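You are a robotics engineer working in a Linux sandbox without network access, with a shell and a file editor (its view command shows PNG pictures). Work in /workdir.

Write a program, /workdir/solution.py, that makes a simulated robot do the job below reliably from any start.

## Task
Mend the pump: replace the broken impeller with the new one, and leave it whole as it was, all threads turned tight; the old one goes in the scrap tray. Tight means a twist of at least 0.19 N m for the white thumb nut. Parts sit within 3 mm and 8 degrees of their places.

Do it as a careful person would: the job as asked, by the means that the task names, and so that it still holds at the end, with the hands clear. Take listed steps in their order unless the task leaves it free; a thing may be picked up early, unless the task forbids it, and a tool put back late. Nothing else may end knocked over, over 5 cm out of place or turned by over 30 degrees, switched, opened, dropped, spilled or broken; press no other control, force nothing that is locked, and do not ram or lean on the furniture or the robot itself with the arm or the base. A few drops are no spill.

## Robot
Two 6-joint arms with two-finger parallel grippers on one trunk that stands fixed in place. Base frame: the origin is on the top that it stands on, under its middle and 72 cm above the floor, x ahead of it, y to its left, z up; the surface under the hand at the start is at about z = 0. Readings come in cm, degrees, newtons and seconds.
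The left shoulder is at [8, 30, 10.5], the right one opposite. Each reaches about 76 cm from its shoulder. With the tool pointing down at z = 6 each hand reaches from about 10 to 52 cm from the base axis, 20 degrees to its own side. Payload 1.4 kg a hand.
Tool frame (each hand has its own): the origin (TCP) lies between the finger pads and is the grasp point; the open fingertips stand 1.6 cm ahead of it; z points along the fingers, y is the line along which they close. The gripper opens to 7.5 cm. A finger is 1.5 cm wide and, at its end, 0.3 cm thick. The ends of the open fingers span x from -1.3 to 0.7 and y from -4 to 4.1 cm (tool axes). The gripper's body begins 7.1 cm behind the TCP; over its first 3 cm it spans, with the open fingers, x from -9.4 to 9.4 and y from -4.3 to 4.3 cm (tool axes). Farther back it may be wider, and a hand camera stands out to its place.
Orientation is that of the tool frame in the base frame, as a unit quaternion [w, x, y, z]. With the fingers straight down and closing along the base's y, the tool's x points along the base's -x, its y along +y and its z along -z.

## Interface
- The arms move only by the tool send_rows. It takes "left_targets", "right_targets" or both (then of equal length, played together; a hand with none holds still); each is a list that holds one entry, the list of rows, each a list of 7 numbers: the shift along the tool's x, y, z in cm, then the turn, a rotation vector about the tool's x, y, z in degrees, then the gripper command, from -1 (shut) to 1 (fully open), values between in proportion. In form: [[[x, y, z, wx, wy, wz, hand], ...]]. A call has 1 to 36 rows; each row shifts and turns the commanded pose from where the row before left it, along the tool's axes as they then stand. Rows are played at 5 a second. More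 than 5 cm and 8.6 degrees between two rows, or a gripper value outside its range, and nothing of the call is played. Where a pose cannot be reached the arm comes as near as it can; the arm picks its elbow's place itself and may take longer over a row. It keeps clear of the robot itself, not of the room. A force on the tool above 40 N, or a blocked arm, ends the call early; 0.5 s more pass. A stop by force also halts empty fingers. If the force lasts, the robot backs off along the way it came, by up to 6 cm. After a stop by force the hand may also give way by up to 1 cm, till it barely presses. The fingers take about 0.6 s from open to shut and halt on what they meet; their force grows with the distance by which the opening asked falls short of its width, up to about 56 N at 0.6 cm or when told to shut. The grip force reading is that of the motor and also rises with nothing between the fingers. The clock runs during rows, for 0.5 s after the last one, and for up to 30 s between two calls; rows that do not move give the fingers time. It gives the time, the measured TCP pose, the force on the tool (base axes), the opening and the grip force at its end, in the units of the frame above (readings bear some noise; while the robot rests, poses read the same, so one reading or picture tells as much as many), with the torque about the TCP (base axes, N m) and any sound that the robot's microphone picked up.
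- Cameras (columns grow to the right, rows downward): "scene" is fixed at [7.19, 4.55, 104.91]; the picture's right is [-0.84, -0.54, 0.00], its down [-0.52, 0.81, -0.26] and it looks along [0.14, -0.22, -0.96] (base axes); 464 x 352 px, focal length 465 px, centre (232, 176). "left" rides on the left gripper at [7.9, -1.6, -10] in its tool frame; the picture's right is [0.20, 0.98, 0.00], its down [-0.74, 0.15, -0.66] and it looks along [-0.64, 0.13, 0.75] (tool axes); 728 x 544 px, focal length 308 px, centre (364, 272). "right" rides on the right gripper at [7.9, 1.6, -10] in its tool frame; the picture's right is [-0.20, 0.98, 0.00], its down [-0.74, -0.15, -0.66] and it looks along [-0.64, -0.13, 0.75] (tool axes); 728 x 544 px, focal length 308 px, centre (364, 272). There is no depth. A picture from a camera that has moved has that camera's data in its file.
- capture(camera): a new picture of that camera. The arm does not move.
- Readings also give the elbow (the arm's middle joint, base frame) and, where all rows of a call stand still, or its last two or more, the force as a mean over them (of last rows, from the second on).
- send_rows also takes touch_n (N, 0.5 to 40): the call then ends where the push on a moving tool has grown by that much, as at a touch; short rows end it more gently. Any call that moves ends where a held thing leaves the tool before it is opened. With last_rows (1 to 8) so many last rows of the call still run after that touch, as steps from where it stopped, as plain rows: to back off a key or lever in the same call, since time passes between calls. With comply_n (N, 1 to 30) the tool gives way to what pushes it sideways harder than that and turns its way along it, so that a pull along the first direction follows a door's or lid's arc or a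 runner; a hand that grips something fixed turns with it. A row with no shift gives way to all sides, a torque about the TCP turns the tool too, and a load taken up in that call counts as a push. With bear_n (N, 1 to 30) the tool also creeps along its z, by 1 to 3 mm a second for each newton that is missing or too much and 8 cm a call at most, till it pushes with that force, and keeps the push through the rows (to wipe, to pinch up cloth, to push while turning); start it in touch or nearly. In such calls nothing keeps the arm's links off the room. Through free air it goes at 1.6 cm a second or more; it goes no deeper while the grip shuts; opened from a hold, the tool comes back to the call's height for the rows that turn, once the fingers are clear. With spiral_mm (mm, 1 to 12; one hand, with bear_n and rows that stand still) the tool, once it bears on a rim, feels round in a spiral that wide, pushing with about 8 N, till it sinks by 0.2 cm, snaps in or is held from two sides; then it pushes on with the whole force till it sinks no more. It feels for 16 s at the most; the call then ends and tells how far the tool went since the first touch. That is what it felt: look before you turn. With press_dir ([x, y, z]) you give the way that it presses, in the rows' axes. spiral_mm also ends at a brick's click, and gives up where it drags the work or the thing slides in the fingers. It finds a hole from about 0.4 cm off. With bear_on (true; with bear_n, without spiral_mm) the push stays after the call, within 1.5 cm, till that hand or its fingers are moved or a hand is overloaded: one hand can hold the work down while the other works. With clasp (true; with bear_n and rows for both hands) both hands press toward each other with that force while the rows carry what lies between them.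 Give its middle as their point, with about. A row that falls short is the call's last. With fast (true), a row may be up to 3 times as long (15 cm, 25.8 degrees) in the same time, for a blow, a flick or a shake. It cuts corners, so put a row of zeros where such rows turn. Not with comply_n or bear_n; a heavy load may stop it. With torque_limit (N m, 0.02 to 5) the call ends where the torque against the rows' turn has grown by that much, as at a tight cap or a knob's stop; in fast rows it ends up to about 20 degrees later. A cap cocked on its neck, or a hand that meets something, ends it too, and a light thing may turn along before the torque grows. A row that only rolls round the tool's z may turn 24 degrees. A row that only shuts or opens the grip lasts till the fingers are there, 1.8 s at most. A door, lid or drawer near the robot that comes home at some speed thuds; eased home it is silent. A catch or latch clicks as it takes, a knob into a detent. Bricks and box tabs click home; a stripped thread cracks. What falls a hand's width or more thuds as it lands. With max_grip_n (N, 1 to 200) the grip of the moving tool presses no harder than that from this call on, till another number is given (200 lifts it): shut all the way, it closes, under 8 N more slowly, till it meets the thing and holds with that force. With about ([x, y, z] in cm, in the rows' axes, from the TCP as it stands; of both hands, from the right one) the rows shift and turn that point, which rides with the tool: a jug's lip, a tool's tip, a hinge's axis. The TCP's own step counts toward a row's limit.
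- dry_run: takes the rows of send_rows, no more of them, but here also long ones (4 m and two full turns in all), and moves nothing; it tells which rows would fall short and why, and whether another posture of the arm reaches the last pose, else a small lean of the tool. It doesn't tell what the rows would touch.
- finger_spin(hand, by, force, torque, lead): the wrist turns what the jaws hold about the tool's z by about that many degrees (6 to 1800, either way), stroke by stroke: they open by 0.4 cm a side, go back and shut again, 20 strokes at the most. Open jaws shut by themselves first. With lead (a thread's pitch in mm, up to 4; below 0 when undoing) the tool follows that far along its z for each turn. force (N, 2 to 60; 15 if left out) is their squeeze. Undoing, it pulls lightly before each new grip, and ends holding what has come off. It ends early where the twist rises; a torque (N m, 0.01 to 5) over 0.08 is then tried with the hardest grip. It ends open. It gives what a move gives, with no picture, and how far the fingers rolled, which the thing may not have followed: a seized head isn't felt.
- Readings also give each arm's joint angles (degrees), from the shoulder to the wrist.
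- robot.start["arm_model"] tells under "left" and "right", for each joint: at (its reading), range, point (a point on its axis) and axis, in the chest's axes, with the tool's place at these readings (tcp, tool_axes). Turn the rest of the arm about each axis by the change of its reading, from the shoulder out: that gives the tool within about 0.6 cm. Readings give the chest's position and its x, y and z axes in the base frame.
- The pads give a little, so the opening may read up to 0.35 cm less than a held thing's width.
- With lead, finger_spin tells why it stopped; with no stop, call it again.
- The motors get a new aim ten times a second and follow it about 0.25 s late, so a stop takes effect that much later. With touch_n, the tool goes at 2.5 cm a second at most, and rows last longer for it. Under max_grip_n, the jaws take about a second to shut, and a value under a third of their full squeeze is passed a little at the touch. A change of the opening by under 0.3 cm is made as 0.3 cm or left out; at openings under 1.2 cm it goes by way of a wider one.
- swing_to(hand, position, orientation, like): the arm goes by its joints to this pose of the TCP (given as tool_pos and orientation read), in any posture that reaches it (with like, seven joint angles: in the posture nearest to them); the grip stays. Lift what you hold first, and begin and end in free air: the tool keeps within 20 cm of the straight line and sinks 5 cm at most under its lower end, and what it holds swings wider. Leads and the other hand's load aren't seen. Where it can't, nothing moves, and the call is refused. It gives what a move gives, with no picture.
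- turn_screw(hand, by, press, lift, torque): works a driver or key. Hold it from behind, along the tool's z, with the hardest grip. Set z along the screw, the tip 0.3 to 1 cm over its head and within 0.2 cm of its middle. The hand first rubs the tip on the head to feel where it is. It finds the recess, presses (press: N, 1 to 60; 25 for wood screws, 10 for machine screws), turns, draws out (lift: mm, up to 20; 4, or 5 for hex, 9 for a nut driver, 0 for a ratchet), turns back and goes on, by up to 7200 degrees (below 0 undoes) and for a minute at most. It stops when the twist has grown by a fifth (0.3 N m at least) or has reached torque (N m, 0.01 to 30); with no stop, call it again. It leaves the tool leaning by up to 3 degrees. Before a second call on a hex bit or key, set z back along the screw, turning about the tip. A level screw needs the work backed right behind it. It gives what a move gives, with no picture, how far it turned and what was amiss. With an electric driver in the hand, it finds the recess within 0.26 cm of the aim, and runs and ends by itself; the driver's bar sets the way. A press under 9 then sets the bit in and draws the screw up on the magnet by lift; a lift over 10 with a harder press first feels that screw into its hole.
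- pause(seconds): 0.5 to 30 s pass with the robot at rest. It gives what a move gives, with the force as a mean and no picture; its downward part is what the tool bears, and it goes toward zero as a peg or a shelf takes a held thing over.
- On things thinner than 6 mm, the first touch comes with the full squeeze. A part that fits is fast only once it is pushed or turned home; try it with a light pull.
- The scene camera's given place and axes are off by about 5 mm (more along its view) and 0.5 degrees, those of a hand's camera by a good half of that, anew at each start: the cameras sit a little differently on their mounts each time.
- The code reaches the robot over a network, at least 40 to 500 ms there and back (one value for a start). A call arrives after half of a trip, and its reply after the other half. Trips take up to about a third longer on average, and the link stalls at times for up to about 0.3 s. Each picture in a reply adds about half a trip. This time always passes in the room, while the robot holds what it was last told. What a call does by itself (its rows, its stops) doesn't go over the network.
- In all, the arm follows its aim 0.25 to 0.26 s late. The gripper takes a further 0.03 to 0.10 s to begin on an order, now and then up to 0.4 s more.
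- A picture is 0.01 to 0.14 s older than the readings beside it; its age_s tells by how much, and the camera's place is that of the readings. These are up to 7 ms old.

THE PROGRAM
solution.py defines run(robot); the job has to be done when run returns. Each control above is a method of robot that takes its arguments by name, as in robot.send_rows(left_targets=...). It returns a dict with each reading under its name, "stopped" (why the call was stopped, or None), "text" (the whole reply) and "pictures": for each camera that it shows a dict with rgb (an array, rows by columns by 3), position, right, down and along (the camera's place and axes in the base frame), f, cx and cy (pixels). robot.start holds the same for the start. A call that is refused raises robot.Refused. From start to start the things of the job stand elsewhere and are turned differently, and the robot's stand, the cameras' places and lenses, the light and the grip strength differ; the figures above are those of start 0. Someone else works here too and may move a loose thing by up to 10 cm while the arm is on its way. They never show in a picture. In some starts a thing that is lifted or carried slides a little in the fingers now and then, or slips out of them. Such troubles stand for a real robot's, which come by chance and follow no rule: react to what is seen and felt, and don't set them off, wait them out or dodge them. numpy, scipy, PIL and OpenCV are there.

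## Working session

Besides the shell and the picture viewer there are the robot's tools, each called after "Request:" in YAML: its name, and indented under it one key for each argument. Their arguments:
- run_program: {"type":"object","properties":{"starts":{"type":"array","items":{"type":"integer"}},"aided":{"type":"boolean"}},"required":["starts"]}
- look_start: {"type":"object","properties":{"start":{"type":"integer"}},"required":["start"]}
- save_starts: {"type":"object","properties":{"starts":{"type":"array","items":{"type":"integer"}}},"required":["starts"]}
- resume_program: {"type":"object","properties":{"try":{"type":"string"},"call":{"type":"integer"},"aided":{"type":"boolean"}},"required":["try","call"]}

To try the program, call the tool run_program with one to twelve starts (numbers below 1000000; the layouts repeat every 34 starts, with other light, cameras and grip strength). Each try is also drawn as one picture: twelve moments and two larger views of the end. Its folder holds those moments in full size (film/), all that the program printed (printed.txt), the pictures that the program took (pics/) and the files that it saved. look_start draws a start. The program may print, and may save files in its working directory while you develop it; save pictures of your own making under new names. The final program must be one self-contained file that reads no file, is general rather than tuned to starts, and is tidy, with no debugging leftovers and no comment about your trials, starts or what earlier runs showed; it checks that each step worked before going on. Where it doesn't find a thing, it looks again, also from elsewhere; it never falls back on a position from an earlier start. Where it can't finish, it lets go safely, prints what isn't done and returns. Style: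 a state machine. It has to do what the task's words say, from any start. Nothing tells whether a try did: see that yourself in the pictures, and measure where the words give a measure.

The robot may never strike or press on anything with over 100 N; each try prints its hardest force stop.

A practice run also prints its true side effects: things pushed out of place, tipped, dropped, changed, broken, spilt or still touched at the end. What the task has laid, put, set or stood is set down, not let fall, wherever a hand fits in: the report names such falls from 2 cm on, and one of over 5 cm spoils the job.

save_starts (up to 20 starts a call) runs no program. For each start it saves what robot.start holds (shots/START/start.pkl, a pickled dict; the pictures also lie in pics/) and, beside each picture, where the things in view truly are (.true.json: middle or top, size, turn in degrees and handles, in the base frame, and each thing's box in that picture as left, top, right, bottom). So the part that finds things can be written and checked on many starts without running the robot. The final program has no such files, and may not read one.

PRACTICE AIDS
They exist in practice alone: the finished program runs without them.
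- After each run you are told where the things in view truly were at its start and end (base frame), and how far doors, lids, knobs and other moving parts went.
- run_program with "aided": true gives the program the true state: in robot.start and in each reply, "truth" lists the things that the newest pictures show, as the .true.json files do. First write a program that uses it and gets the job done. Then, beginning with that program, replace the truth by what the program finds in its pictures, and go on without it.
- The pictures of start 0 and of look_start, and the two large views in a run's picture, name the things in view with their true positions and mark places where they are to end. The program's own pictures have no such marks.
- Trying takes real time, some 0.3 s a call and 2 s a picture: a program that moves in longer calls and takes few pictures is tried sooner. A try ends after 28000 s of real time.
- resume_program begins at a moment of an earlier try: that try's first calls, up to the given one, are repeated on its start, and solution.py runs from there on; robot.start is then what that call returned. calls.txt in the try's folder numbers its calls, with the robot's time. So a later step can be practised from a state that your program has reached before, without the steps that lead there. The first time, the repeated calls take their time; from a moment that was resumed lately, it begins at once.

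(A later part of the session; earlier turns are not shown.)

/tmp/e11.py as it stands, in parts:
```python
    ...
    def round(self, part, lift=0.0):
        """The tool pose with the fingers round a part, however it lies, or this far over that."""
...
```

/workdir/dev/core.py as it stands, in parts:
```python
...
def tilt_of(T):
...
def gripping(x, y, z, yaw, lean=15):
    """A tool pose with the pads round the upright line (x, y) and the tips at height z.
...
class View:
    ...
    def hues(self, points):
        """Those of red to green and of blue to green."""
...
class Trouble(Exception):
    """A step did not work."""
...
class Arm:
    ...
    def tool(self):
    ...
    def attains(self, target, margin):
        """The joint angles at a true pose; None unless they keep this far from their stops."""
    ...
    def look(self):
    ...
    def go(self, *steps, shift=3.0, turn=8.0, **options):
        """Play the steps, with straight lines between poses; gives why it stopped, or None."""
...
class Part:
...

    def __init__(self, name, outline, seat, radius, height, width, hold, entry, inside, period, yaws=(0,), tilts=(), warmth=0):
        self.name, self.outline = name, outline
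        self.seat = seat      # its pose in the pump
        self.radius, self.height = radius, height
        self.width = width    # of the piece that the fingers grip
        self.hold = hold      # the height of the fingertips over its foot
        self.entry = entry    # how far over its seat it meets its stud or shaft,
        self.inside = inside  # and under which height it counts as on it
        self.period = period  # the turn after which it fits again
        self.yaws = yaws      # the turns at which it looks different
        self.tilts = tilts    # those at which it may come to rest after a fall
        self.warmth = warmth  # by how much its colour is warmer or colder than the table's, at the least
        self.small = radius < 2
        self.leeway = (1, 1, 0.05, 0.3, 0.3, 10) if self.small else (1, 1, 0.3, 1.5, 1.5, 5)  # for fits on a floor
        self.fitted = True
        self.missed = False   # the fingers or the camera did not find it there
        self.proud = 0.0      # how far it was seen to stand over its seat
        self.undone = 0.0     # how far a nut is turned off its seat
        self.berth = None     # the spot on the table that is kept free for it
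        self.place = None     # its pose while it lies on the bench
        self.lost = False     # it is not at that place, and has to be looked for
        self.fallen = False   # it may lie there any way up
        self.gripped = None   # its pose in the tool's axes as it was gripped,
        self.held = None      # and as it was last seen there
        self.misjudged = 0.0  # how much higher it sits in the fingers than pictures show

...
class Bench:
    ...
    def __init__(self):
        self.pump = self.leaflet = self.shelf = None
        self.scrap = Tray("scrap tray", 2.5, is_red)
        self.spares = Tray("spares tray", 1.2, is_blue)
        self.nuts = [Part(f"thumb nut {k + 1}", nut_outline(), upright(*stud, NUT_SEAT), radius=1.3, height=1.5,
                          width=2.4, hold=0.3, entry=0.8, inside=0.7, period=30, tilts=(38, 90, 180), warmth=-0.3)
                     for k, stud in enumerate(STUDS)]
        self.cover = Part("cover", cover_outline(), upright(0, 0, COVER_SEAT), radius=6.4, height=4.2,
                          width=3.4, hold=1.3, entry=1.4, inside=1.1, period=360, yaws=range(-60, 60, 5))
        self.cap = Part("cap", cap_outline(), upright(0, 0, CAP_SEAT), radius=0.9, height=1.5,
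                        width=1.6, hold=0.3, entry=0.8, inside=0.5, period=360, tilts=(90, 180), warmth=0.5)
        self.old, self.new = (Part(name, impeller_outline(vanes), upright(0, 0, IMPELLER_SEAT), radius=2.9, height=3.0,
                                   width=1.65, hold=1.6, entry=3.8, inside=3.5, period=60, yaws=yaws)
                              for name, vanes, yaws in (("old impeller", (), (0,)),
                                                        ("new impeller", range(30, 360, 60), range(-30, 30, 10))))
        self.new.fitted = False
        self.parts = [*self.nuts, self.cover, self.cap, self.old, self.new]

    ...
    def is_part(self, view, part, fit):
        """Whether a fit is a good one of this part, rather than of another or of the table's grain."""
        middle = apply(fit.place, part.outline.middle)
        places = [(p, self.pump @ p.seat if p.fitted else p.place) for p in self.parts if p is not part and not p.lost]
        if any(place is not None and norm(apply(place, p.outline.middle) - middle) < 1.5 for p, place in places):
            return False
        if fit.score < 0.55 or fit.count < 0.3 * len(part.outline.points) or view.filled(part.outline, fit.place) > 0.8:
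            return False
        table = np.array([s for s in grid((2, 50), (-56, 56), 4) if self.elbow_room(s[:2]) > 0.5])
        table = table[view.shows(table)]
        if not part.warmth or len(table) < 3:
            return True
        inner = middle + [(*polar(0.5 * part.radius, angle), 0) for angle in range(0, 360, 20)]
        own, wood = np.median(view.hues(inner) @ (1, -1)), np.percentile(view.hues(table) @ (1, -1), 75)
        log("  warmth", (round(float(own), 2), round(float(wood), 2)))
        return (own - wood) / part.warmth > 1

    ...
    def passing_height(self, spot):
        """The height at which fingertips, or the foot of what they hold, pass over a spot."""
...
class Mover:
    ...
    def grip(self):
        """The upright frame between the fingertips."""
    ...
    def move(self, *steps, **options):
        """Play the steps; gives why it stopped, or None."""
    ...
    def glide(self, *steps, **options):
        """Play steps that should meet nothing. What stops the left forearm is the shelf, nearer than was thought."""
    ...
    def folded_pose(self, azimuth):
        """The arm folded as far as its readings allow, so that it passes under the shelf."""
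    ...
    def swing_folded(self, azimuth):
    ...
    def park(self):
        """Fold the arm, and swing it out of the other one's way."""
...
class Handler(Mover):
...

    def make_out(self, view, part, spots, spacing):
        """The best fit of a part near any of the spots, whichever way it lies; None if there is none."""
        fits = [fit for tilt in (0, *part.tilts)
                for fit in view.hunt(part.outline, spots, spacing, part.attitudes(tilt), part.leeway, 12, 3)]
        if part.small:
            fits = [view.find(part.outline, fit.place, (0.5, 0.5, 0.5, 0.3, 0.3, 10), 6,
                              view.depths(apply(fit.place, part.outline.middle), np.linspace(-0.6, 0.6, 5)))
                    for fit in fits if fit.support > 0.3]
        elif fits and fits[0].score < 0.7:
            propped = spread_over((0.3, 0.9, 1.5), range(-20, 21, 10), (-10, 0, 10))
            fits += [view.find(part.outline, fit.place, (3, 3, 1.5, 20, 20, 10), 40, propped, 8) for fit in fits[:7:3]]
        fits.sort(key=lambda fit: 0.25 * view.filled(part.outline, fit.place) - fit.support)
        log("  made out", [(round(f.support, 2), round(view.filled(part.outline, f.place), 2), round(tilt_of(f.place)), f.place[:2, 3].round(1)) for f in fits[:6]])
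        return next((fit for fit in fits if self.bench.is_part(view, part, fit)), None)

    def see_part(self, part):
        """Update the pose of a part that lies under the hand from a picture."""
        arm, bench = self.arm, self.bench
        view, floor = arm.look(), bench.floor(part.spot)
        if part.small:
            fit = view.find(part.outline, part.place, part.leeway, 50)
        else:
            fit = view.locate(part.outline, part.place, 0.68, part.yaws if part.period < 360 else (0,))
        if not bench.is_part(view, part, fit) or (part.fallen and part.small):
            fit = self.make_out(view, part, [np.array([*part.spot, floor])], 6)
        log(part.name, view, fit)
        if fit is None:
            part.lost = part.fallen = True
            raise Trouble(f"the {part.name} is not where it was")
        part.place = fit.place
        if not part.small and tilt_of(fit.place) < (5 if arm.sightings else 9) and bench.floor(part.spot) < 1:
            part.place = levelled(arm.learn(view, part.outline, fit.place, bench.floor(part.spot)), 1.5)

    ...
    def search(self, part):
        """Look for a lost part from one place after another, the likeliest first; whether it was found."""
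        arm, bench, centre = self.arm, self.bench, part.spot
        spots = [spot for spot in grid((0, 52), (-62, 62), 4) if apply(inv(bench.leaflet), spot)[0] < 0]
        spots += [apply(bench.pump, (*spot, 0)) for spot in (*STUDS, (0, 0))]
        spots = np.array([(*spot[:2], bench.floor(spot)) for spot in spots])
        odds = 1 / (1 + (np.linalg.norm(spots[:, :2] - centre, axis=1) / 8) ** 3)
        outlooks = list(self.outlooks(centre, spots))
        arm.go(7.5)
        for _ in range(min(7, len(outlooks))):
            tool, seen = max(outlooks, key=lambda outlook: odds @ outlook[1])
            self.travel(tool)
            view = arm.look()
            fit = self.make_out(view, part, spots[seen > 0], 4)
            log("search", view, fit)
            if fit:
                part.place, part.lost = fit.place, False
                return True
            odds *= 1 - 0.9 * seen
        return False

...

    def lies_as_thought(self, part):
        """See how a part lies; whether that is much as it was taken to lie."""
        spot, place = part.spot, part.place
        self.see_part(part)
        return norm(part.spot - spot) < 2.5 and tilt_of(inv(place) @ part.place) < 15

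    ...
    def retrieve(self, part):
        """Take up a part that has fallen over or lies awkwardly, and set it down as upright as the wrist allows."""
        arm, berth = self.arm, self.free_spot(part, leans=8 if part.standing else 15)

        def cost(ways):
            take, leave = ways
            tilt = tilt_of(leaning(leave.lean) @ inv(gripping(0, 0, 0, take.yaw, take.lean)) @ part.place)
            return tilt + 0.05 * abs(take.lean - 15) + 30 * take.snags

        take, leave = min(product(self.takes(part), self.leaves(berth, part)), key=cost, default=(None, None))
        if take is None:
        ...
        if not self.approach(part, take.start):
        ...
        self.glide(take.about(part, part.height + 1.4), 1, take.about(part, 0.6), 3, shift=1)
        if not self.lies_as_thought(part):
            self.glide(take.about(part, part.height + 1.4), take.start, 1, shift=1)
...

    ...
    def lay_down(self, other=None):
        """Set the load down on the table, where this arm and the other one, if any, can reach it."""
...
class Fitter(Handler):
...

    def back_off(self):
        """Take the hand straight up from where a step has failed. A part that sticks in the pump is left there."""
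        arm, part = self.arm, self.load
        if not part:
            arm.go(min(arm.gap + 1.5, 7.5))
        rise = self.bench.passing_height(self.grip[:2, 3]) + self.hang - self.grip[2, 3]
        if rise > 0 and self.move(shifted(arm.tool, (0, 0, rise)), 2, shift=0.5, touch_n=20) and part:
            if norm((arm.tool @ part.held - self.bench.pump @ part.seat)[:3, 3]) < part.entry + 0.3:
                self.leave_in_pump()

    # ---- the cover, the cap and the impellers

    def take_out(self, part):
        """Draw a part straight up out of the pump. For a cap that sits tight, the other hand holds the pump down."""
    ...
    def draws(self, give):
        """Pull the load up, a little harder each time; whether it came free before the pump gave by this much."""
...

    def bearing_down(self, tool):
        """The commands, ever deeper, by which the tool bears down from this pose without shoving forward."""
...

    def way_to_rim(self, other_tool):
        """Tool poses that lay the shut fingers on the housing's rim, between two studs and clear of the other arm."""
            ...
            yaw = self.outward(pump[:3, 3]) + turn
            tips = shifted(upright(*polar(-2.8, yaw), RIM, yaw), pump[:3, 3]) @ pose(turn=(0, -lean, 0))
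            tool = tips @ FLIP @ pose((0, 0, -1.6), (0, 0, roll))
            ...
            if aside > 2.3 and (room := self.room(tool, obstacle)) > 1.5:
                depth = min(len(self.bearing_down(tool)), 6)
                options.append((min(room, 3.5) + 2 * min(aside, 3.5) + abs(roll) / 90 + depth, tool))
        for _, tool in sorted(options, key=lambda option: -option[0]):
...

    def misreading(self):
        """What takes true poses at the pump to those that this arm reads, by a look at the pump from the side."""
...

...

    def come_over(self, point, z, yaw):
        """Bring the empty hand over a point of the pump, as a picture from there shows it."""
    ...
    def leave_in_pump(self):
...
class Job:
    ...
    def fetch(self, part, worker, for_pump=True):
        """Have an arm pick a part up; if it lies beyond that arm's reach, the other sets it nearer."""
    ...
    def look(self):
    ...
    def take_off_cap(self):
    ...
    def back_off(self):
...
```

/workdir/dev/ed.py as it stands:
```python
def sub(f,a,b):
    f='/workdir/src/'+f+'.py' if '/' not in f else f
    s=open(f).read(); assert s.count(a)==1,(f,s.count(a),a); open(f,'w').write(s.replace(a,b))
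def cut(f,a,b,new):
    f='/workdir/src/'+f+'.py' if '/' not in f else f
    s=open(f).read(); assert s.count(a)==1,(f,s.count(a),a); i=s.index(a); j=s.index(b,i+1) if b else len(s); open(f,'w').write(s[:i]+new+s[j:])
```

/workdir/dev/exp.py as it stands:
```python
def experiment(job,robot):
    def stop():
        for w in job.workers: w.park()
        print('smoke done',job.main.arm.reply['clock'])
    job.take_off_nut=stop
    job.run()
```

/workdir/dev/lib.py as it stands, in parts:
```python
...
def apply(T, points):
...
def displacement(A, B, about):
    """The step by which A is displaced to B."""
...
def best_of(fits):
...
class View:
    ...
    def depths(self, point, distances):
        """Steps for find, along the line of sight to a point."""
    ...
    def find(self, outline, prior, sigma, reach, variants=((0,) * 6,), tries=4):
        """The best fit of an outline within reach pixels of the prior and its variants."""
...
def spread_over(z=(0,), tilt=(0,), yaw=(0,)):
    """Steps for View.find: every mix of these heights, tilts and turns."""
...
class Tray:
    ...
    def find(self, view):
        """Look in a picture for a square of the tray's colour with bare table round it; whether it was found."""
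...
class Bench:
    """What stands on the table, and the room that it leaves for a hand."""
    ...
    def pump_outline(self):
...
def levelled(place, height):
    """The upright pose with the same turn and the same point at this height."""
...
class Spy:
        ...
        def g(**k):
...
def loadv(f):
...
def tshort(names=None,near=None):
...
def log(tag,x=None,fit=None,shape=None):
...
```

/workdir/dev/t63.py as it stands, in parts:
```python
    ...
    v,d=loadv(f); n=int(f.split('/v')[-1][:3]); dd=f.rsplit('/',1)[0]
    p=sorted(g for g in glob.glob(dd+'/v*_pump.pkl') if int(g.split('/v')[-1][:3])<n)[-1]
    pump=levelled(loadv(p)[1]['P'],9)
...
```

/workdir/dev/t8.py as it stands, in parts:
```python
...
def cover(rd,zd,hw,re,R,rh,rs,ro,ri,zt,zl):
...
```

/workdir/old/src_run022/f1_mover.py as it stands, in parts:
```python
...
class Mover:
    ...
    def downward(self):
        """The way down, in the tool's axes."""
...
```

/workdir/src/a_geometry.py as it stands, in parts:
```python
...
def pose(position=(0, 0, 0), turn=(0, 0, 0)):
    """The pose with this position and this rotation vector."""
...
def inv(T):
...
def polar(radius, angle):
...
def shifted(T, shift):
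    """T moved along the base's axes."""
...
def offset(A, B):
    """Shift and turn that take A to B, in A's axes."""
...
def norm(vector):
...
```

```bash
cd /workdir && cat > dev/t64.py <<'E'
import sys,glob,time
from lib import *
for f in sorted(glob.glob('runs/029_start415/v*_aside.pkl'))[int(sys.argv[1])::2]:
    v,d=loadv(f); n=int(f.split('/v')[-1][:3]); dd=f.rsplit('/',1)[0]
    p=sorted(g for g in glob.glob(dd+'/v*_pump.pkl') if int(g.split('/v')[-1][:3])<n)[-1]
    pump=levelled(loadv(p)[1]['P'],9)
    b=Bench()
    for q in (*b.nuts,b.cover): q.fitted=False
    shape=b.pump_outline(); out=[]
    for tilt,yaw,dep,tries in ((range(-8,9,2),range(-6,7,4),range(-4,5),5),(range(-9,10,3),range(-8,9,4),range(-4,5),10)):
        t=time.time()
        turns=spread_over(tilt=tilt,yaw=yaw)
        fits=[v.find(shape,pump,(3,3,3,8,8,8),110,[depth+turn for turn in turns],tries) for depth in v.depths(apply(pump,shape.middle),dep)]
        out.append((best_of(fits),time.time()-t,[round(x.score,2) for x in fits]))
    print(f[5:22],*[f"{x.score:.2f} {displacement(pump,x.place,shape.middle).round(1)} {t:.1f}s {s}" for x,t,s in out],flush=True)
E
(python3 dev/t64.py 0 > /tmp/a.txt 2>&1 &  python3 dev/t64.py 1 > /tmp/b.txt 2>&1; wait); sort /tmp/a.txt /tmp/b.txt; cat src/c_shapes.py | sed -n 1,60p
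```

```text
029_start415/v139 0.71 [-1.4 -1.4  3.2 -3.4 -1.4  0.1] 10.5s [0.24, 0.36, 0.33, 0.71, 0.71, 0.72, 0.37, 0.39, 0.3] 0.71 [-1.4 -1.4  3.2 -3.4 -1.4  0.1] 8.4s [0.25, 0.3, 0.33, 0.31, 0.71, 0.71, 0.39, 0.39, 0.4]
029_start415/v157 0.73 [-1.5 -1.4  3.2 -3.5 -1.4 -0.5] 10.1s [0.26, 0.34, 0.36, 0.39, 0.74, 0.73, 0.37, 0.38, 0.25] 0.74 [-1.5 -1.4  3.2 -3.4 -1.4 -0.5] 8.2s [0.22, 0.24, 0.31, 0.51, 0.74, 0.73, 0.49, 0.36, 0.37]
029_start415/v185 0.69 [-1.5 -1.3  3.2 -3.5 -1.3 -0.1] 9.9s [0.27, 0.24, 0.39, 0.69, 0.36, 0.69, 0.38, 0.41, 0.28] 0.69 [-1.5 -1.3  3.2 -3.5 -1.3 -0.1] 8.0s [0.26, 0.24, 0.35, 0.69, 0.69, 0.68, 0.36, 0.27, 0.24]
029_start415/v211 0.70 [-1.7 -1.5  3.3 -3.6 -1.3 -0.4] 10.0s [0.28, 0.32, 0.37, 0.39, 0.7, 0.69, 0.36, 0.38, 0.29] 0.69 [-1.7 -1.5  3.3 -3.6 -1.3 -0.4] 8.1s [0.33, 0.34, 0.34, 0.41, 0.39, 0.69, 0.37, 0.36, 0.27]
029_start415/v229 0.73 [-1.4 -1.2  3.3 -3.6 -1.4  0.5] 10.4s [0.29, 0.31, 0.47, 0.73, 0.73, 0.74, 0.38, 0.38, 0.27] 0.75 [-1.4 -1.2  3.3 -3.5 -1.4  0.6] 9.0s [0.29, 0.33, 0.34, 0.74, 0.74, 0.75, 0.47, 0.38, 0.38]
029_start415/v259 0.72 [-1.2 -1.1  3.4 -3.7 -1.3 -0.2] 10.3s [0.32, 0.33, 0.42, 0.42, 0.72, 0.72, 0.32, 0.41, 0.33] 0.73 [-1.2 -1.1  3.4 -3.7 -1.3 -0.1] 8.4s [0.24, 0.46, 0.39, 0.36, 0.72, 0.73, 0.33, 0.41, 0.37]
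# ---------------------------------------------------------------- the shapes of the things
# Each part has its origin under its middle. The pump's origin is on the table, under its shaft.

STUDS = [polar(5.4, angle) for angle in (90, 210, 330)]
RIM, COVER_SEAT, NUT_SEAT, CAP_SEAT, IMPELLER_SEAT = 7.82, 7.9, 8.5, 9.5, 6.5

FINGER_EDGES = [  # of the open right hand, as its camera sees them; the left is its mirror image
    ((0.69, -5.59, -4.08), (0.68, -4.44, -1.36), 21), ((0.60, -4.28, -0.19), (0.62, -3.99, 1.29), 6),
    ((0.46, -4.05, 1.70), (0.59, -3.78, 1.44), 3), ((0.41, -3.74, 1.49), (-0.11, -3.73, 1.45), 3),
    ((-0.60, -3.71, 1.30), (-4.04, -3.92, -2.33), 26), ((-4.76, 3.97, -3.11), (-0.72, 3.76, 1.37), 34),
    ((-0.30, 3.82, 1.65), (0.34, 3.83, 1.63), 3), ((0.59, 3.92, 1.42), (0.54, 4.06, 1.65), 3),
    ((0.54, 4.11, 1.21), (0.55, 4.37, -0.27), 6), ((0.57, 4.62, -1.42), (0.56, 6.04, -4.82), 29)]


def finger_outline(mirror):
    shape = Outline()
    for a, b, count in FINGER_EDGES:
        shape.line(np.multiply(a, (1, mirror, 1)), np.multiply(b, (1, mirror, 1)), count)
    return shape


def finger_points(gap):
    """Points on the fingers at this opening, in the tool's axes."""
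    return np.array([(x, side * (gap / 2 + y), z) for z, thick in ((1.6, 0.35), (0.5, 0.6), (-1, 0.9), (-3.5, 1.9))
                     for x in np.linspace(0.95 * z - 2.1, 0.6, 3) for y in (0, thick) for side in (-1, 1)])


def hand_points():
    """Points on the outside of the hand, its camera and its wrist, in the tool's axes."""
    body = [(x, y, -7.1) for x in np.linspace(-9.4, 3, 7) for y in np.linspace(-4.5, 4.5, 5)]
    camera = [(x, y, z) for x, z in ((6, -8), (9.5, -8.4), (11, -10.5), (8, -13)) for y in (-3.7, -1.2, 1.2, 3.7)]
    wrist = [(-9, y, -14) for y in (-4, 0, 4)]
    return np.array(body + camera + wrist, float)


HAND = hand_points()


def nut_outline():
    shape = Outline(1.0, (0, 1.5)).ring((0, 0, 1.5), 1.26, 30).ring((0, 0, 1.5), 0.29, 10)  # top and hole
    shape.ring((0, 0, 0.48), 1.26, 26).pillar(0, 0, 1.27, 0.5, 1.45, 3)  # grip
    return shape.ring((0, 0, 0), 0.65, 16).ring((0, 0, 0), 0.29, 10).pillar(0, 0, 0.65, 0.04, 0.45, 2)  # neck


def cap_outline():
    shape = Outline(0.75, (0,)).ring((0, 0, 1.5), 0.67, 24).ring((0, 0, 0.02), 0.85, 28).ring((0, 0, 0.02), 0.3, 12)
    return shape.pillar(0, 0, 0.84, 0.06, 1.25, 7).solid(0, 0, 0.62, 1.2, 1.46)


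def impeller_outline(vanes):
    shape = Outline(1.5).ring((0, 0, 0.3), 2.9, 60).solid(0, 0, 0.85, 0, 1.4)  # disc
    shape.ring((0, 0, 3), 0.89, 20).ring((0, 0, 3), 0.42, 10).pillar(0, 0, 0.89, 1.4, 2.9, 6)  # hub
    vane = Outline()
    for y in (-0.13, 0.13):
        vane.line((1.0, y, 1.13), (2.8, y, 1.05), 6)
    for place in turned(vanes):
        shape.join(vane, place)
    return shape
```

```bash
cd /workdir && for d in runs/029_start4{20,26,30,31,32} runs/026_start{349,373,384,404}; do echo $d; awk '/holding/{h=1;last=$0} h&&/drawn/{if(last){print last;last=""}; print} /see load/{h=0}' $d/log.txt | sed -E 's/lag=\[[^]]*\]//; s/Tz=.*gap=[0-9.]+//; s/ cap\[.*//' | cut -c1-150 | tail -5; done
```

```text
runs/029_start420
  #182 holding (array([ -0.04,  -1.25,  -1.01, -10.48,  -0.13,   0.55]), array([ 6. , -4.8,  8.4]))
  #183 t=506.0 drawn (32.20 -14.64 10.08 | 0.0 1.0 29.9)  F=[ -5.4  -1.3 -18.8]    | body[32.0,-14.6,5.2]y-112t0
  #184 t=507.2 drawn (32.25 -14.63 10.59 | 0.1 0.6 30.0)  F=[ 0.1 -0.4 -1.6]   {'heard': 'pop'} | body[32.0,-14.6,5.2]y-112t0
runs/029_start426
  #183 holding (array([ 0.02,  0.91, -0.7 ,  7.53,  0.73,  4.54]), array([ -1.8, -14.9,  15.4]))
  #184 t=565.7 drawn (32.26 -6.25 10.07 | -0.2 1.1 42.0)  F=[ -1.8  -1.8 -18.4]    | body[32.0,-6.5,5.2]y-48t0
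  #185 t=567.2 drawn (32.26 -6.24 10.08 | -0.1 1.3 41.9)  F=[ -3.7  -2.2 -19.9]    | body[32.0,-6.5,5.2]y-48t0
  #186 t=568.7 drawn (32.29 -6.15 10.79 | 0.3 0.9 42.1)  F=[ 0.  -0.7 -1.8]   {'heard': 'pop'} | body[32.0,-6.4,5.2]y-48t0
runs/029_start430
  #185 holding (array([-0.04,  0.73,  0.02,  7.39,  2.73,  2.74]), array([ -5.4, -15.9,  14.3]))
  #186 t=537.5 drawn (19.11 -2.66 10.86 | 0.5 1.5 63.5)  F=[-1.3 -1.5 -2.4]   {'heard': 'pop'} | body[18.1,-3.2,5.2]y-57t0
runs/029_start431
  #180 holding (array([-0.66,  1.05, -1.  , 11.08, -0.15,  2.47]), array([ -0.6, -11.1,  12.2]))
  #181 t=536.7 drawn (22.05 -10.07 10.81 | 1.0 1.8 51.7)  F=[-1.2  0.  -2.2]   {'heard': 'pop'} | body[21.6,-9.9,5.2]y-39t0
runs/029_start432
  #190 holding (array([ 0.63,  0.4 , -0.46,  5.33,  3.07,  2.39]), array([ -1.2, -14.6,  16.6]))
  #191 t=600.7 drawn (30.92 -9.09 10.23 | 0.6 1.1 39.4)  F=[-0.9  0.  -1.5]   {'heard': 'pop'} | body[30.5,-9.0,5.2]y-99t0
runs/026_start349
  #193 holding (array([-0.06,  1.28, -0.83, 11.79,  0.43, -3.68]), array([-3.6, -6.4, 15.9]))
  #194 t=552.7 drawn (19.66 -4.68 9.96 | -0.4 -0.8 63.5)  F=[ 0.2  2.6 -0.7]    | body[19.4,-4.2,5.2]y-122t0
  #195 t=554.0 drawn (19.62 -4.65 10.06 | -0.2 -0.9 63.6)  F=[ 1.1  0.3 -2.3]    | body[19.4,-4.2,5.2]y-122t0
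  #196 t=555.3 drawn (19.64 -4.63 10.19 | -0.2 -0.9 63.5)  F=[-0.5  0.7 -1.9]    | body[19.4,-4.2,5.2]y-122t0
runs/026_start373
  #161 holding (array([-0.29,  1.24, -1.32,  9.86, -0.28,  3.75]), array([-0.6, -3.7, 14.4]))
  #162 t=469.9 drawn (35.80 -16.01 10.73 | -0.9 -0.2 25.5)  F=[ 0.2 -0.7 -0.7]   {'heard': 'pop'} | body[35.4,-16.1,5.2]y-83t0
runs/026_start384
  #176 holding (array([-0.63,  0.7 , -0.61,  5.98,  0.21,  3.85]), array([-0.8, -5.7, 13.3]))
  #177 t=518.6 drawn (25.59 -8.06 10.54 | -0.5 1.3 48.0)  F=[-0.2  1.5 -1.7]   {'heard': 'pop'} | body[25.2,-8.1,5.2]y-52t0
runs/026_start404
  #158 holding (array([ -0.24,  -1.39,  -1.17, -10.24,  -0.66,   0.87]), array([-0.1,  7.6, 10.5]))
  #159 t=460.8 drawn (29.85 18.44 10.03 | 1.6 2.2 -26.0)  F=[ -3.6   1.2 -18.7]    | body[29.7,18.4,5.3]y-26t1
  #160 t=462.1 drawn (30.21 18.39 10.81 | 1.7 1.1 -26.0)  F=[-2.2  1.3 -2.1]   {'heard': 'pop'} | body[29.8,18.5,5.2]y-26t0
```

```bash
cd /workdir && cat > /tmp/e1.py <<'E'
import sys; sys.path.insert(0,'dev')
from ed import *
cut('f3_fitter','    def back_off(self):','    # ---- the cover, the cap','''    def back_off(self):
        """Take the hand straight up from where a step has failed. A part that sticks in the pump is left there."""
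        arm, part = self.arm, self.load
        if not part:
            arm.go(min(arm.gap + 1.5, 7.5))
        elif norm((arm.tool @ part.held - self.bench.pump @ part.seat)[:3, 3]) < part.entry + 0.3:
            if not self.draws(0.35):
                self.leave_in_pump()
        rise = self.bench.passing_height(self.grip[:2, 3]) + self.hang - self.grip[2, 3]
        if rise > 0:
            self.move(shifted(arm.tool, (0, 0, rise)), 2, shift=0.5, touch_n=15)

''')
cut('f3_fitter','    def bearing_down(self, tool):','    def way_to_rim','''    def bearing_depth(self, tool):
        """By how many steps the arm can bear down from this pose."""
        commands = (shifted(tool, k * downward(tool)) for k in range(1, 7))
        return len(list(takewhile(lambda command: self.arm.attains(command, 1) is not None, commands)))

''')
sub('f3_fitter','''                depth = min(len(self.bearing_down(tool)), 6)
                options.append((min(room, 3.5) + 2 * min(aside, 3.5) + abs(roll) / 90 + depth, tool))''',
'''                options.append((min(room, 3.5) + 2 * min(aside, 3.5) + abs(roll) / 90 + self.bearing_depth(tool), tool))''')
sub('f3_fitter','polar(-2.8, yaw)','polar(-2.7, yaw)')
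cut('f3_fitter','    def misreading(self):','    def come_over','''    def pump_from_aside(self):
        """The pump's pose as this arm reads it, by a look from the side."""
        view, pump, shape = self.arm.look(), self.bench.pump, self.bench.pump_outline()
        turns = spread_over(tilt=range(-8, 9, 2), yaw=range(-6, 7, 4))
        fits = []
        for depth in view.depths(apply(pump, shape.middle), sorted(range(-4, 5), key=abs)):
            if not fits or best_of(fits).score < 0.68:
                fits.append(view.find(shape, pump, (3, 3, 3, 8, 8, 8), 110, [depth + turn for turn in turns], 5))
        fit = best_of(fits)
        log("aside", view, fit)
        log("  off by", displacement(pump, fit.place, shape.middle))
        if fit.score < 0.5 or norm(displacement(pump, fit.place, shape.middle)[:3]) > 6:
            raise Trouble(f"the {self.arm.side} camera does not find the pump's rim")
        return fit.place

    def pump_from_near(self, seen):
        """The same by a second look, from beside the rim."""
        view, shape = self.arm.look(), self.bench.pump_outline()
        steps = [depth + turn for depth in view.depths(apply(seen, shape.middle), (-0.7, 0, 0.7))
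                 for turn in spread_over(tilt=(-1.5, 0, 1.5))]
        fit = view.find(shape, seen, (1, 1, 1, 2, 2, 2), 30, steps, 8)
        log("near", view, fit)
        log("  off by", displacement(seen, fit.place, shape.middle))
        return fit.place if fit.score > 0.55 else seen

    def bear_down(self, rim):
        """Press the fingers, which stand over this pose, onto the rim. The wrist gives, and the tips stay put."""
        arm, command = self.arm, shifted(rim, (0, 0, 0.3))
        for _ in range(10):
            self.glide(command, 2, shift=0.5)
            log("holding", (offset(rim, arm.tool), (arm.tool - rim)[:3, 3], arm.force))
            *aside, rise = (arm.tool - rim)[:3, 3]
            if rise < -1.8:
                raise Trouble("the fingers have missed the pump's rim")
            command = shifted(command, downward(arm.tool) - 0.6 * np.array([*aside, 0]))
            if arm.force[2] > 12 or arm.attains(command, 1) is None:
                break

    @contextmanager
    def holding_pump_down(self):
        """Press on the housing's rim with the shut fingers, while the other hand pulls."""
        arm, way = self.arm, self.way_to_rim(self.other.arm.read)
        if way is None:
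            raise Trouble("there is no room to hold the pump down")
        self.swing_folded(self.widest)
        near, rim = (inv(self.bench.pump) @ tool for tool in way[-2:])
        del way[-2:]
        try:
            self.glide(0.0, *way, 4, turn=14)
            pump = self.pump_from_aside()
            way.append(pump @ near)
            self.glide(way[-1], 4, shift=1.5)
            rim = self.pump_from_near(pump) @ rim
            way += [shifted(rim, (0, 0, 1.2)), rim]
            self.glide(way[-2], 2, shift=1.5)
            self.bear_down(rim)
            yield
        finally:
            reached = np.argmin([norm((arm.tool - tool)[:3, 3]) for tool in way])
            first, *rest = way[max(reached - 1, 0)::-1]
            self.glide(first, 2, shift=1)
            self.glide(*rest, self.folded_pose(self.widest), 7.5, turn=14)
            self.park()

''')
sub('f2_handler','''    def see_part(self, part):
        """Update the pose of a part that lies under the hand from a picture."""''','''    def see_part(self, part, close=False):
        """Update the pose of a part that lies under the hand. Which way up it lies shows better from afar than close."""''')
sub('f2_handler','or (part.fallen and part.small):','or (part.fallen and part.small and not close):')
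sub('f2_handler','''    def lies_as_thought(self, part):''','''    def lies_as_thought(self, part, close=False):''')
sub('f2_handler','''        self.see_part(part)
        return norm(''','''        self.see_part(part, close)
        return norm(''')
sub('f2_handler','''        self.see_part(part)
        if not part.standing:''','''        self.see_part(part, close=True)
        if not part.standing:''')
sub('f2_handler','if not self.lies_as_thought(part):','if not self.lies_as_thought(part, close=True):')
sub('e_bench','''        inner = middle + [(*polar(0.5 * part.radius, angle), 0) for angle in range(0, 360, 20)]
        own, wood = np.median(view.hues(inner) @ (1, -1)), np.percentile(view.hues(table) @ (1, -1), 75)
''','''        inner = middle + [(*polar(0.64, angle), 0) for angle in range(0, 360, 20)]
        own = np.percentile(view.hues(inner) @ (1, -1), 80 if part.warmth > 0 else 50)  # glare pales a colour
        wood = np.percentile(view.hues(table) @ (1, -1), 75)
''')
sub('e_bench','width=2.4, hold=0.3,','width=2.4, hold=0.45,')
E
python3 /tmp/e1.py; sed -n 60,112p src/a_geometry.py; cat build.sh; ls dev/x*.py dev/exp.py; cat dev/xa.py; cat dev/res.py
```

```text
def shifted(T, shift):
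    """T moved along the base's axes."""
    return pose(shift) @ T


def displaced(T, step, about):
    """T shifted by step[:3] and turned by step[3:], in the base's axes, about one of its own points."""
    point = apply(T, about)
    return pose(point + step[:3], step[3:]) @ pose(-point) @ T


def displacement(A, B, about):
    """The step by which A is displaced to B."""
    return np.concatenate([apply(B, about) - apply(A, about), turn_of(B @ inv(A))])


def offset(A, B):
    """Shift and turn that take A to B, in A's axes."""
    D = inv(A) @ B
    return np.concatenate([D[:3, 3], turn_of(D)])


def norm(vector):
    return float(np.linalg.norm(vector))


FLIP = pose(turn=(0, 180, 0))


def pointing_down(x, y, z, yaw):
    """A tool pose with the fingers down; the hand's camera looks out along the bearing yaw."""
    return upright(x, y, z, yaw) @ FLIP


def leaning(lean):
    """The tool leaning out by this angle, with its pads round the z axis and its tips at z = 0."""
    c, s = polar(1, lean)
    return pose((-0.1 * c - 1.1 * s, 0, 1.6 * c + max(0.6 * s, -0.45 * s)), (0, -lean, 0)) @ FLIP


def gripping(x, y, z, yaw, lean=15):
    """A tool pose with the pads round the upright line (x, y) and the tips at height z.

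    The usual lean keeps the fingers' slanted backs clear of the pump and eases the wrist.
    """
    return upright(x, y, z, yaw) @ leaning(lean)


LEANING = gripping(0, 0, 0, 0)


#!/bin/bash
# ./build.sh            -> final solution.py (log lines stripped)
# ./build.sh x1 x2 ...  -> dev solution.py (core + hook + dev files)
cd /workdir
cat src/*.py > dev/core.py
cat dev/core.py dev/hook.py > dev/lib.py
if [ $# -gt 0 ]; then cat dev/lib.py > solution.py; for f in "$@"; do cat dev/$f.py >> solution.py; done
else grep -vE '^\s*log\(' dev/core.py | python3 -c "import sys;print(sys.stdin.read().rstrip())" > solution.py; fi
python3 -c "import ast;ast.parse(open('solution.py').read())"
dev/exp.py
dev/x1.py
dev/x2.py
dev/x3.py
dev/x4.py
dev/x5.py
dev/x6.py
dev/x7.py
dev/x8.py
dev/xa.py
dev/xc.py
import sys as _sys
def run(robot):
    _out=_sys.stdout; f=open('log.txt','w')
    class Tee:
        def write(s,t): f.write(t); f.flush(); s.buf+=t; *L,s.buf=s.buf.split('\n'); [_out.write(l[:200]+'\n') for l in L if not l.startswith(('  ','=='))]
        def flush(s): pass
    t=_sys.stdout=Tee(); t.buf=''
    robot=_SPY[0]=Spy(robot); job=None
    if 'BLOBS' in globals() and robot.start['clock']>1:
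        key=min(BLOBS,key=lambda c:abs(c-robot.start['clock'])); job=restore(robot,BLOBS[key]); B=Bench()
        for p,q in zip(job.bench.parts,B.parts):
            for k,v in vars(q).items():
                if k not in ('fitted','berth','place','held','gripped','lost','fallen','undone','proud','period') or not hasattr(p,k): setattr(p,k,v)
        for p,q in ((job.bench.scrap,B.scrap),(job.bench.spares,B.spares)): p.height,p.coloured=q.height,q.coloured
        upgrade(job)
    job=job or Job(robot)
    if 'TRIES' in globals(): Job.TRIES=TRIES
    try: experiment(job,robot) if 'experiment' in globals() else job.run()
    finally: _sys.stdout=_out
import sys,base64,zlib,os,re
B={}
for f in sys.argv[1:]:
    n=int(re.search(r'state_(\d+)',f).group(1)); t=[float(l.split()[1]) for l in open(os.path.dirname(f)+'/calls.txt') if l.split()[0]==str(n)][0]
    B[t]=base64.b64encode(zlib.compress(open(f,'rb').read())); print(f,n,t)
open('/workdir/dev/blob.py','w').write("BLOBS=%r\n"%B)
```

```bash
cd /workdir && cat > /tmp/e2.py <<'E'
import sys; sys.path.insert(0,'dev')
from ed import *
sub('a_geometry','''LEANING = gripping(0, 0, 0, 0)
''','''LEANING = gripping(0, 0, 0, 0)


def downward(tool):
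    """A step down, across the fingers."""
    step = tool[:3, 2] * tool[2, 2] - (0, 0, 1)
    return 0.75 * step / norm(step)
''')
sub('f2_handler','''    def make_out(self, view, part, spots, spacing):
        """The best fit of a part near any of the spots, whichever way it lies; None if there is none."""
        fits = [fit for tilt in (0, *part.tilts)
''','''    def make_out(self, view, part, spots, spacing, tilts):
        """The best fit of a part near any of the spots, lying at any of the tilts; None if there is none."""
        fits = [fit for tilt in tilts
''')
sub('f2_handler','''        if not bench.is_part(view, part, fit) or (part.fallen and part.small and not close):
            fit = self.make_out(view, part, [np.array([*part.spot, floor])], 6)
''','''        if not bench.is_part(view, part, fit) or (part.fallen and part.small):
            tilts = sorted(part.tilts, key=lambda tilt: abs(tilt - tilt_of(part.place)))[:1 if close else None]
            fit = self.make_out(view, part, [np.array([*part.spot, floor])], 6, tilts)
''')
sub('f2_handler','self.make_out(view, part, spots[seen > 0], 4)','self.make_out(view, part, spots[seen > 0], 4, part.tilts)')
sub('e_bench','tilts=(), warmth=0):','tilts=(0,), warmth=0):')
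sub('e_bench','tilts=(38, 90, 180)','tilts=(0, 38, 90, 180)')
sub('e_bench','tilts=(90, 180)','tilts=(0, 90, 180)')
E
python3 /tmp/e2.py; ./build.sh xa; cat dev/exp.py; sed -n 1,200p dev/mock.py | head -150
```

```text
def experiment(job,robot):
    def stop():
        for w in job.workers: w.park()
        print('smoke done',job.main.arm.reply['clock'])
    job.take_off_nut=stop
    job.run()
"""Offline control-flow check: perfect arm, perfect vision, crude contacts. usage: mock.py layouts..."""
import sys,os,io,time,traceback,contextlib
from t16 import *
import lib
lib.KEEP[0]=False; lib.checkpoint=lambda *a,**k:None
_log=[]; ROUTES=[]
def mlog(tag,x=None,*a):
    if isinstance(x,Exception) and not isinstance(x,Trouble): traceback.print_exc()
    if tag=='route': ROUTES.append((x[0],x[1])+((np.round(x[2]).tolist(),) if x[1] else ()))
    _log.append((tag,x.state.__name__ if type(x).__name__=='Job' else ''))
lib.log=mlog
class Mock:
    Refused=type("Refused",(Exception,),{})
    def __init__(s,i,tight=True):
        s.start=mk(i).start; s.r=dict(s.start); s.t=0; s.n=0; s.tight=tight; s.held=False; s.notes=[]; s.minapart=99; s.minshelf=99
    def bind(s,job):
        s.job=job; s.W={w.arm.side:w for w in job.workers}; s.T={k:w.arm.read.copy() for k,w in s.W.items()}; s.J={k:w.arm.joints.copy() for k,w in s.W.items()}
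    def capture(s,camera):
        p=dict(s.start['pictures'][camera]); s.t+=0.6; s.n+=1
        if camera!='scene':
            C=s.T[camera]@s.W[camera].arm.given_mount; p.update(position=C[:3,3],right=C[:3,0],down=C[:3,1],along=C[:3,2])
        return dict(s.r,pictures={camera:p})
    def send_rows(s,**k):
        side='left' if 'left_targets' in k else 'right'; rows=k[side+'_targets'][0]; w=s.W[side]; a=w.arm; b=s.job.bench; T=s.T[side]; s.n+=1
        assert 1<=len(rows)<=36; m=3 if k.get('fast') else 1; stop=None; r={x:v for x,v in s.r.items() if 'out of reach' not in x}; gap=r[side+'_finger_gap']
        tq=0; F=np.zeros(3)
        for row in rows:
            if norm(row[:3])>5*m or norm(row[3:6])>8.6*m: raise s.Refused('row too long')
            N=T@pose(row[:3],row[3:6]); j=a.solve(N); s.t+=0.2
            if j is None or np.minimum(j-a.limits[:,0],a.limits[:,1]-j).min()<0: r['out of reach']=1; s.notes.append(f'OOR {s.job.state.__name__} {side} {f6(N)} {j}'); break
            up=(N-T)[2,3]; P=w.load
            if P and k.get('touch_n') and up<0 and P.lowest(N@P.held)<b.floor((N@P.held)[:2,3]): stop='touch'; break
            T=N; s.J[side]=j; o=s.W['left' if side=='right' else 'right']
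            if b.shelf is not None and not w.arm.chain(j)[0][2,2]>-0.6: 
                sr=b.shelf_room(a.body(j))
                if sr<s.minshelf: s.minshelf=sr; s.where=[f.name for f in traceback.extract_stack()[-7:-3]]+[f6(T),int(np.argmin(np.linalg.norm(np.maximum(b.shelf-a.body(j)[:,:3],0),axis=1)-a.body(j)[:,3]))]
            s.minapart=min(s.minapart,apart(a.body(j),o.arm.body(s.J[o.arm.side])))
            want=(row[6]+1)*3.75
            near=[p for p in b.parts if p is P or (p.fitted or p.place is not None) and norm(apply(b.pump@p.seat if p.fitted else p.place,(0,0,p.hold))-(T@inv(LEANING))[:3,3])<1.2] if b.pump is not None else []
            gap=max([want]+[p.width for p in near])
            for nut in b.nuts:
                if nut in near and nut.fitted and gap<2.5:
                    nut._u=getattr(nut,'_u',0)-row[5]*(-1)*(-1) if False else getattr(nut,'_u',0)+turn_of(T@inv(T@inv(pose(row[:3],row[3:6]))))[2]
                    tq=0.07+0.0135*max(-nut._u,0)
                    if k.get('torque_limit') and tq>k['torque_limit']: stop='torque'; nut._u=0
            if stop: break
        if k.get('bear_n'):
            if w.load:
                P=w.load; h=(T@P.held)[2,3]-P.seat[2,3]-b.pump[2,3]-(0.6 if P in b.nuts else 0); T=shifted(T,(0,0,-h)); P._u=2160-120
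            s.J[side]=a.solve(T)
        s.T[side]=T
        if k.get('bear_n'): s.T[side]=shifted(T,(0,0,-k['bear_n']/26))
        if w.load is b.cap and s.tight:
            lift=(T@b.cap.held)[2,3]-9.5
            if s.held and lift*26>24: s.tight=False
            else: F[2]=-min(26*lift,19.5+s.held*9); T=shifted(T,(0,0,F[2]/26))
        if w.folded and b.pump is not None:
            tip=apply(T,(0,0,1.6)); depth=RIM-tip[2] if norm(tip[:2]-b.pump[:2,3])<9 else 0
            if depth>0: F[2]=3.5*depth; T=shifted(T,(0,0,depth))
            s.held=F[2]>10
        r['heard']='snap' if k.get('bear_n',0)>20 else ''
        r[side+'_force']=F; q=Rotation.from_matrix(T[:3,:3]).as_quat(); ja=np.zeros(7); ja[list(a.JOINTS)]=s.J[side]; s.t+=0.8
        r.update({side+'_tool_pos':T[:3,3],side+'_orientation':[q[3],*q[:3]],side+'_joint angles':ja,side+'_finger_gap':gap,side+'_wrist_torque':[0,0,tq],'stopped':stop,'clock':s.t,'text':''})
        s.r=r; return r
good=lambda place:Fit(place,100,.9,.9)
View.find=lambda s,o,prior,*a,**k:good(prior)
View.locate=lambda s,o,prior,*a,**k:good(prior)
Bench.is_part=lambda *a:True
def comes_off(s):
    n=min(s.bench.nuts,key=lambda n:norm(s.stud(n)-s.grip[:3,3])); return getattr(n,'_u',0)>=2160
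Fitter.comes_off=comes_off
def play(i,**k):
    R=Mock(i,**k); J=Job(R); R.bind(J); v,T=shot(i); b=J.bench
    def fp(view): b.pump=T['drain pump body']; return True
    def fl(view): b.leaflet=T['pump leaflet']@upright(0,0,0,90)@upright(-9.65,0,0); return True
    def ft(tray,n):
        def f(view): tray.place=upright(*T[n][:2,3],0,yaw_of(T[n])); return R.n>1 or i%2 or tray is b.spares
        return f
    b.find_pump,b.find_leaflet,b.scrap.find,b.spares.find=fp,fl,ft(b.scrap,'scrap tray'),ft(b.spares,'blue spares tray')
    out=io.StringIO(); t=time.time()
    try:
        with contextlib.redirect_stdout(out): J.run()
    except Exception: traceback.print_exc()
    print(i,f'sim {R.t:.0f}s calls {R.n} cpu {time.time()-t:.0f}s apart {R.minapart:.1f} shelf {R.minshelf:.1f}',out.getvalue().replace('\n',' | ')[:400],R.notes[:2],R.where if R.minshelf<2.3 else "",[r[0] for r in ROUTES],[r for r in ROUTES if r[1]][:3],flush=True); ROUTES.clear()
if __name__=='__main__':
    for i in map(int,sys.argv[1:]): play(i)
```

```bash
cd /workdir && (timeout 560 python3 dev/mock.py $(seq 0 2 33) > /tmp/a.txt 2>&1 & timeout 560 python3 dev/mock.py $(seq 1 2 33) > /tmp/b.txt 2>&1; wait); sort -n /tmp/a.txt /tmp/b.txt | cut -c1-150
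```

```text
0 sim 1051s calls 442 cpu 14s apart 2.3 shelf 3.0 The pump is mended. |  []  [] []
1 sim 1128s calls 479 cpu 14s apart 2.6 shelf 1.9 The pump is mended. |  [] ['use', 'park', 'stand_by', 'glide', '(30.14 24.12 14.50 | 0.6 0.3 -0.5)',
2 sim 1181s calls 512 cpu 18s apart 2.6 shelf 3.3 The pump is mended. |  []  [7, 4] []
3 sim 1109s calls 465 cpu 13s apart 2.3 shelf 2.1 The pump is mended. |  [] ['use', 'park', 'stand_by', 'glide', '(30.10 24.06 14.50 | 0.7 0.3 -0.6)',
4 sim 1080s calls 455 cpu 26s apart 2.6 shelf 3.3 The pump is mended. |  []  [] []
5 sim 1143s calls 482 cpu 15s apart 2.6 shelf 2.1 The pump is mended. |  [] ['use', 'park', 'stand_by', 'glide', '(30.09 24.14 14.50 | 0.5 0.2 -0.3)',
6 sim 1132s calls 481 cpu 15s apart 2.3 shelf 1.2 The pump is mended. |  [] ['use', 'park', 'stand_by', 'glide', '(30.16 24.13 14.50 | 0.6 0.5 -0.5)',
7 sim 1048s calls 440 cpu 15s apart 2.4 shelf 3.0 The pump is mended. |  []  [] []
8 sim 1069s calls 454 cpu 20s apart 3.2 shelf 2.7 The pump is mended. |  []  [] []
9 sim 1138s calls 476 cpu 15s apart 2.8 shelf 0.7 The pump is mended. |  [] ['use', 'park', 'stand_by', 'glide', '(30.08 24.12 14.50 | 0.5 0.2 -0.5)',
10 sim 1114s calls 467 cpu 17s apart 2.5 shelf 1.0 The pump is mended. |  [] ['use', 'park', 'stand_by', 'glide', '(30.15 24.13 14.50 | 0.6 0.3 -0.5)'
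11 sim 1043s calls 440 cpu 13s apart 2.2 shelf 2.2 The pump is mended. |  [] ['fit_in', 'bring', 'travel', 'glide', '(23.82 12.61 9.53 | -14.7 3.4 77.
12 sim 1106s calls 466 cpu 15s apart 2.5 shelf 2.2 The pump is mended. |  [] ['lay_down', 'hold_over', 'travel', 'glide', '(24.53 13.54 9.48 | -2.4 14
13 sim 1109s calls 464 cpu 16s apart 2.4 shelf 2.5 The pump is mended. |  []  [] []
14 sim 1112s calls 467 cpu 15s apart 2.5 shelf 2.2 The pump is mended. |  [] ['use', 'park', 'stand_by', 'glide', '(30.13 24.08 14.50 | 0.7 0.3 -0.6)'
15 sim 1072s calls 453 cpu 24s apart 2.2 shelf 3.7 The pump is mended. |  []  [] []
16 sim 1111s calls 466 cpu 16s apart 3.1 shelf 2.4 The pump is mended. |  []  [] []
17 sim 1068s calls 452 cpu 21s apart 3.2 shelf 2.3 The pump is mended. |  []  [] []
18 sim 1126s calls 477 cpu 15s apart 2.7 shelf 3.6 The pump is mended. |  []  [] []
19 sim 1103s calls 464 cpu 18s apart 3.0 shelf 3.2 The pump is mended. |  []  [] []
20 sim 1110s calls 466 cpu 14s apart 2.5 shelf 3.5 The pump is mended. |  []  [] []
21 sim 1108s calls 464 cpu 15s apart 2.6 shelf 2.9 The pump is mended. |  []  [7] []
22 sim 1144s calls 484 cpu 15s apart 2.3 shelf 2.1 The pump is mended. |  [] ['use', 'park', 'stand_by', 'glide', '(39.95 29.59 14.50 | 0.5 0.5 0.5)',
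23 sim 1106s calls 464 cpu 15s apart 2.4 shelf 3.2 The pump is mended. |  []  [] []
24 sim 1112s calls 467 cpu 15s apart 2.2 shelf 1.8 The pump is mended. |  [] ['use', 'park', 'stand_by', 'glide', '(30.10 24.15 14.50 | 0.5 0.3 -0.7)'
25 sim 1098s calls 464 cpu 15s apart 2.5 shelf 3.2 The pump is mended. |  []  [] []
26 sim 1062s calls 452 cpu 19s apart 1.8 shelf 3.6 The pump is mended. |  []  [] []
27 sim 1113s calls 465 cpu 16s apart 2.6 shelf 1.4 The pump is mended. |  [] ['use', 'park', 'stand_by', 'glide', '(30.10 24.17 14.50 | 0.5 0.3 -0.6)'
28 sim 1118s calls 467 cpu 17s apart 2.4 shelf 2.5 The pump is mended. |  []  [] []
29 sim 1117s calls 465 cpu 14s apart 2.6 shelf 1.6 The pump is mended. |  [] ['use', 'park', 'stand_by', 'glide', '(30.07 24.14 14.50 | 0.6 0.2 -0.3)'
30 sim 1064s calls 453 cpu 21s apart 3.2 shelf 2.9 The pump is mended. |  []  [] []
31 sim 1119s calls 465 cpu 16s apart 2.3 shelf 1.7 The pump is mended. |  [] ['use', 'park', 'stand_by', 'glide', '(30.11 24.19 14.50 | 0.5 0.3 -0.3)'
32 sim 1120s calls 470 cpu 14s apart 2.4 shelf 2.3 The pump is mended. |  []  [] []
33 sim 1052s calls 444 cpu 14s apart 2.1 shelf 2.9 The pump is mended. |  []  [] []
```

```bash
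cd /workdir && cat > dev/exp.py <<'E'
def experiment(job,robot):
    import traceback
    b=job.bench; w=job.main
    try:
        if b.cover.fitted:
            job.fetch(b.nuts[2],w); print('nut 3 in hand',w.arm.reply['clock'],tshort())
            w.lay_down(); print('laid down',tshort())
        else:
            job.take_off_cap(); print('cap off',w.arm.reply['clock'],tshort())
    except Exception:
        print(traceback.format_exc()[-600:])
E
python3 dev/res.py runs/029_start428/state_173_take_off_cover.pk runs/029_start415/state_126_take_off_cap.pk && ./build.sh blob exp xa
```

```text
runs/029_start428/state_173_take_off_cover.pk 173 501.7
runs/029_start415/state_126_take_off_cap.pk 126 397.8
```

Request:
resume_program:
  try: "029_start428"
  call: 173
  aided: true

```text
start 428: the program ran to its end; ended at 540 s after 16 calls; force stops 0; side effects: none; picture: runs/030_start428/film.png
truly, at the start (base frame, cm): drain pump body middle [20.9, -7.8, 5.2], turned -129.0 degrees; new impeller middle [23.9, 18.1, 1.9], turned -92.0 degrees; grey pump cover middle [21.7, -8.5, 10.0], turned -129.0 degrees; white thumb nut middle [25.1, -11.2, 9.2], turned -129.0 degrees; white thumb nut middle [21.8, -2.5, 9.2], turned -129.0 degrees; white thumb nut middle [15.8, -9.7, 9.2], turned -129.0 degrees; scrap tray top [21.9, -34.4, 0.4], turned -96.0 degrees; blue spares tray middle [23.9, 18.1, 0.6], turned -92.0 degrees; scrap tray middle [21.9, -34.4, 1.3], turned -96.0 degrees; pump leaflet middle [56.6, -8.6, 13.3], turned -94.0 degrees
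truly, at the end (base frame, cm): drain pump body middle [24.0, -5.6, 5.2], turned -169.0 degrees; new impeller middle [32.9, 4.9, 1.5], turned -58.0 degrees; grey pump cover middle [24.3, -6.7, 10.0], turned -168.0 degrees; white thumb nut middle [16.4, 7.7, 0.8], turned 121.0 degrees; white thumb nut middle [37.7, -4.1, 0.8], turned 162.0 degrees; white thumb nut middle [36.0, -30.7, 1.3], turned -162.0 degrees; scrap tray top [21.9, -34.5, 0.4], turned -96.0 degrees; scrap tray middle [21.9, -34.5, 1.3], turned -96.0 degrees; blue spares tray middle [23.9, 18.1, 0.6], turned -92.0 degrees; pump leaflet middle [56.6, -8.6, 13.3], turned -94.0 degrees
~~~~~~~~~~~~~~~~~~^^^^^^^^^^^^^^^^
<run_path>.Trouble: the thumb nut 3 is not where it was
```

Request:
resume_program:
  try: "029_start415"
  call: 126
  aided: true

```text
start 415: the program ran to its end; ended at 470 s after 39 calls; force stops 0; side effects: none; picture: runs/031_start415/film.png
truly, at the start (base frame, cm): drain pump body middle [29.8, -14.3, 5.2], turned -126.0 degrees; new impeller middle [23.8, 13.0, 1.9], turned -92.0 degrees; grey pump cover middle [30.7, -14.9, 10.0], turned -126.0 degrees; white thumb nut middle [34.2, -17.5, 9.2], turned -126.0 degrees; white thumb nut middle [30.4, -8.9, 9.2], turned -126.0 degrees; white thumb nut middle [24.9, -16.4, 9.2], turned -126.0 degrees; scrap tray top [25.5, -38.6, 0.4], turned -74.0 degrees; blue spares tray middle [23.8, 13.0, 0.6], turned -92.0 degrees; scrap tray middle [25.5, -38.6, 1.3], turned -74.0 degrees; pump leaflet middle [56.5, -11.7, 13.3], turned -78.0 degrees
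truly, at the end (base frame, cm): drain pump body middle [29.4, -14.7, 5.2], turned -125.0 degrees; new impeller middle [23.8, 13.0, 1.9], turned -92.0 degrees; grey pump cover middle [17.4, -4.2, 2.1], turned -90.0 degrees; orange shaft cap middle [43.4, -29.6, 0.8], turned -163.0 degrees; white thumb nut middle [37.3, -26.7, 0.8], turned 160.0 degrees; white thumb nut middle [37.4, -34.1, 0.8], turned 104.0 degrees; white thumb nut middle [35.8, -1.2, 0.8], turned 106.0 degrees; broken impeller middle [29.4, -14.7, 8.0], turned -125.0 degrees; scrap tray top [25.5, -38.6, 0.4], turned -74.0 degrees; scrap tray middle [25.5, -38.6, 1.3], turned -74.0 degrees; blue spares tray middle [23.8, 13.0, 0.6], turned -92.0 degrees; pump leaflet middle [56.5, -11.7, 13.3], turned -78.0 degrees
cap off 469.8 body[29.4,-14.7,5.2]y-125t0 new[23.8,13.0,1.9]y-92t0 cover[17.4,-4.2,2.1]y-90t0 cap[43.4,-29.6,0.8]y-163t0 nut[37.3,-26.7,0.8]y160t0 nut[37.4,-34.1,0.8]y104t0 nut[35.8,-1.2,0.8]y106t0 br
```

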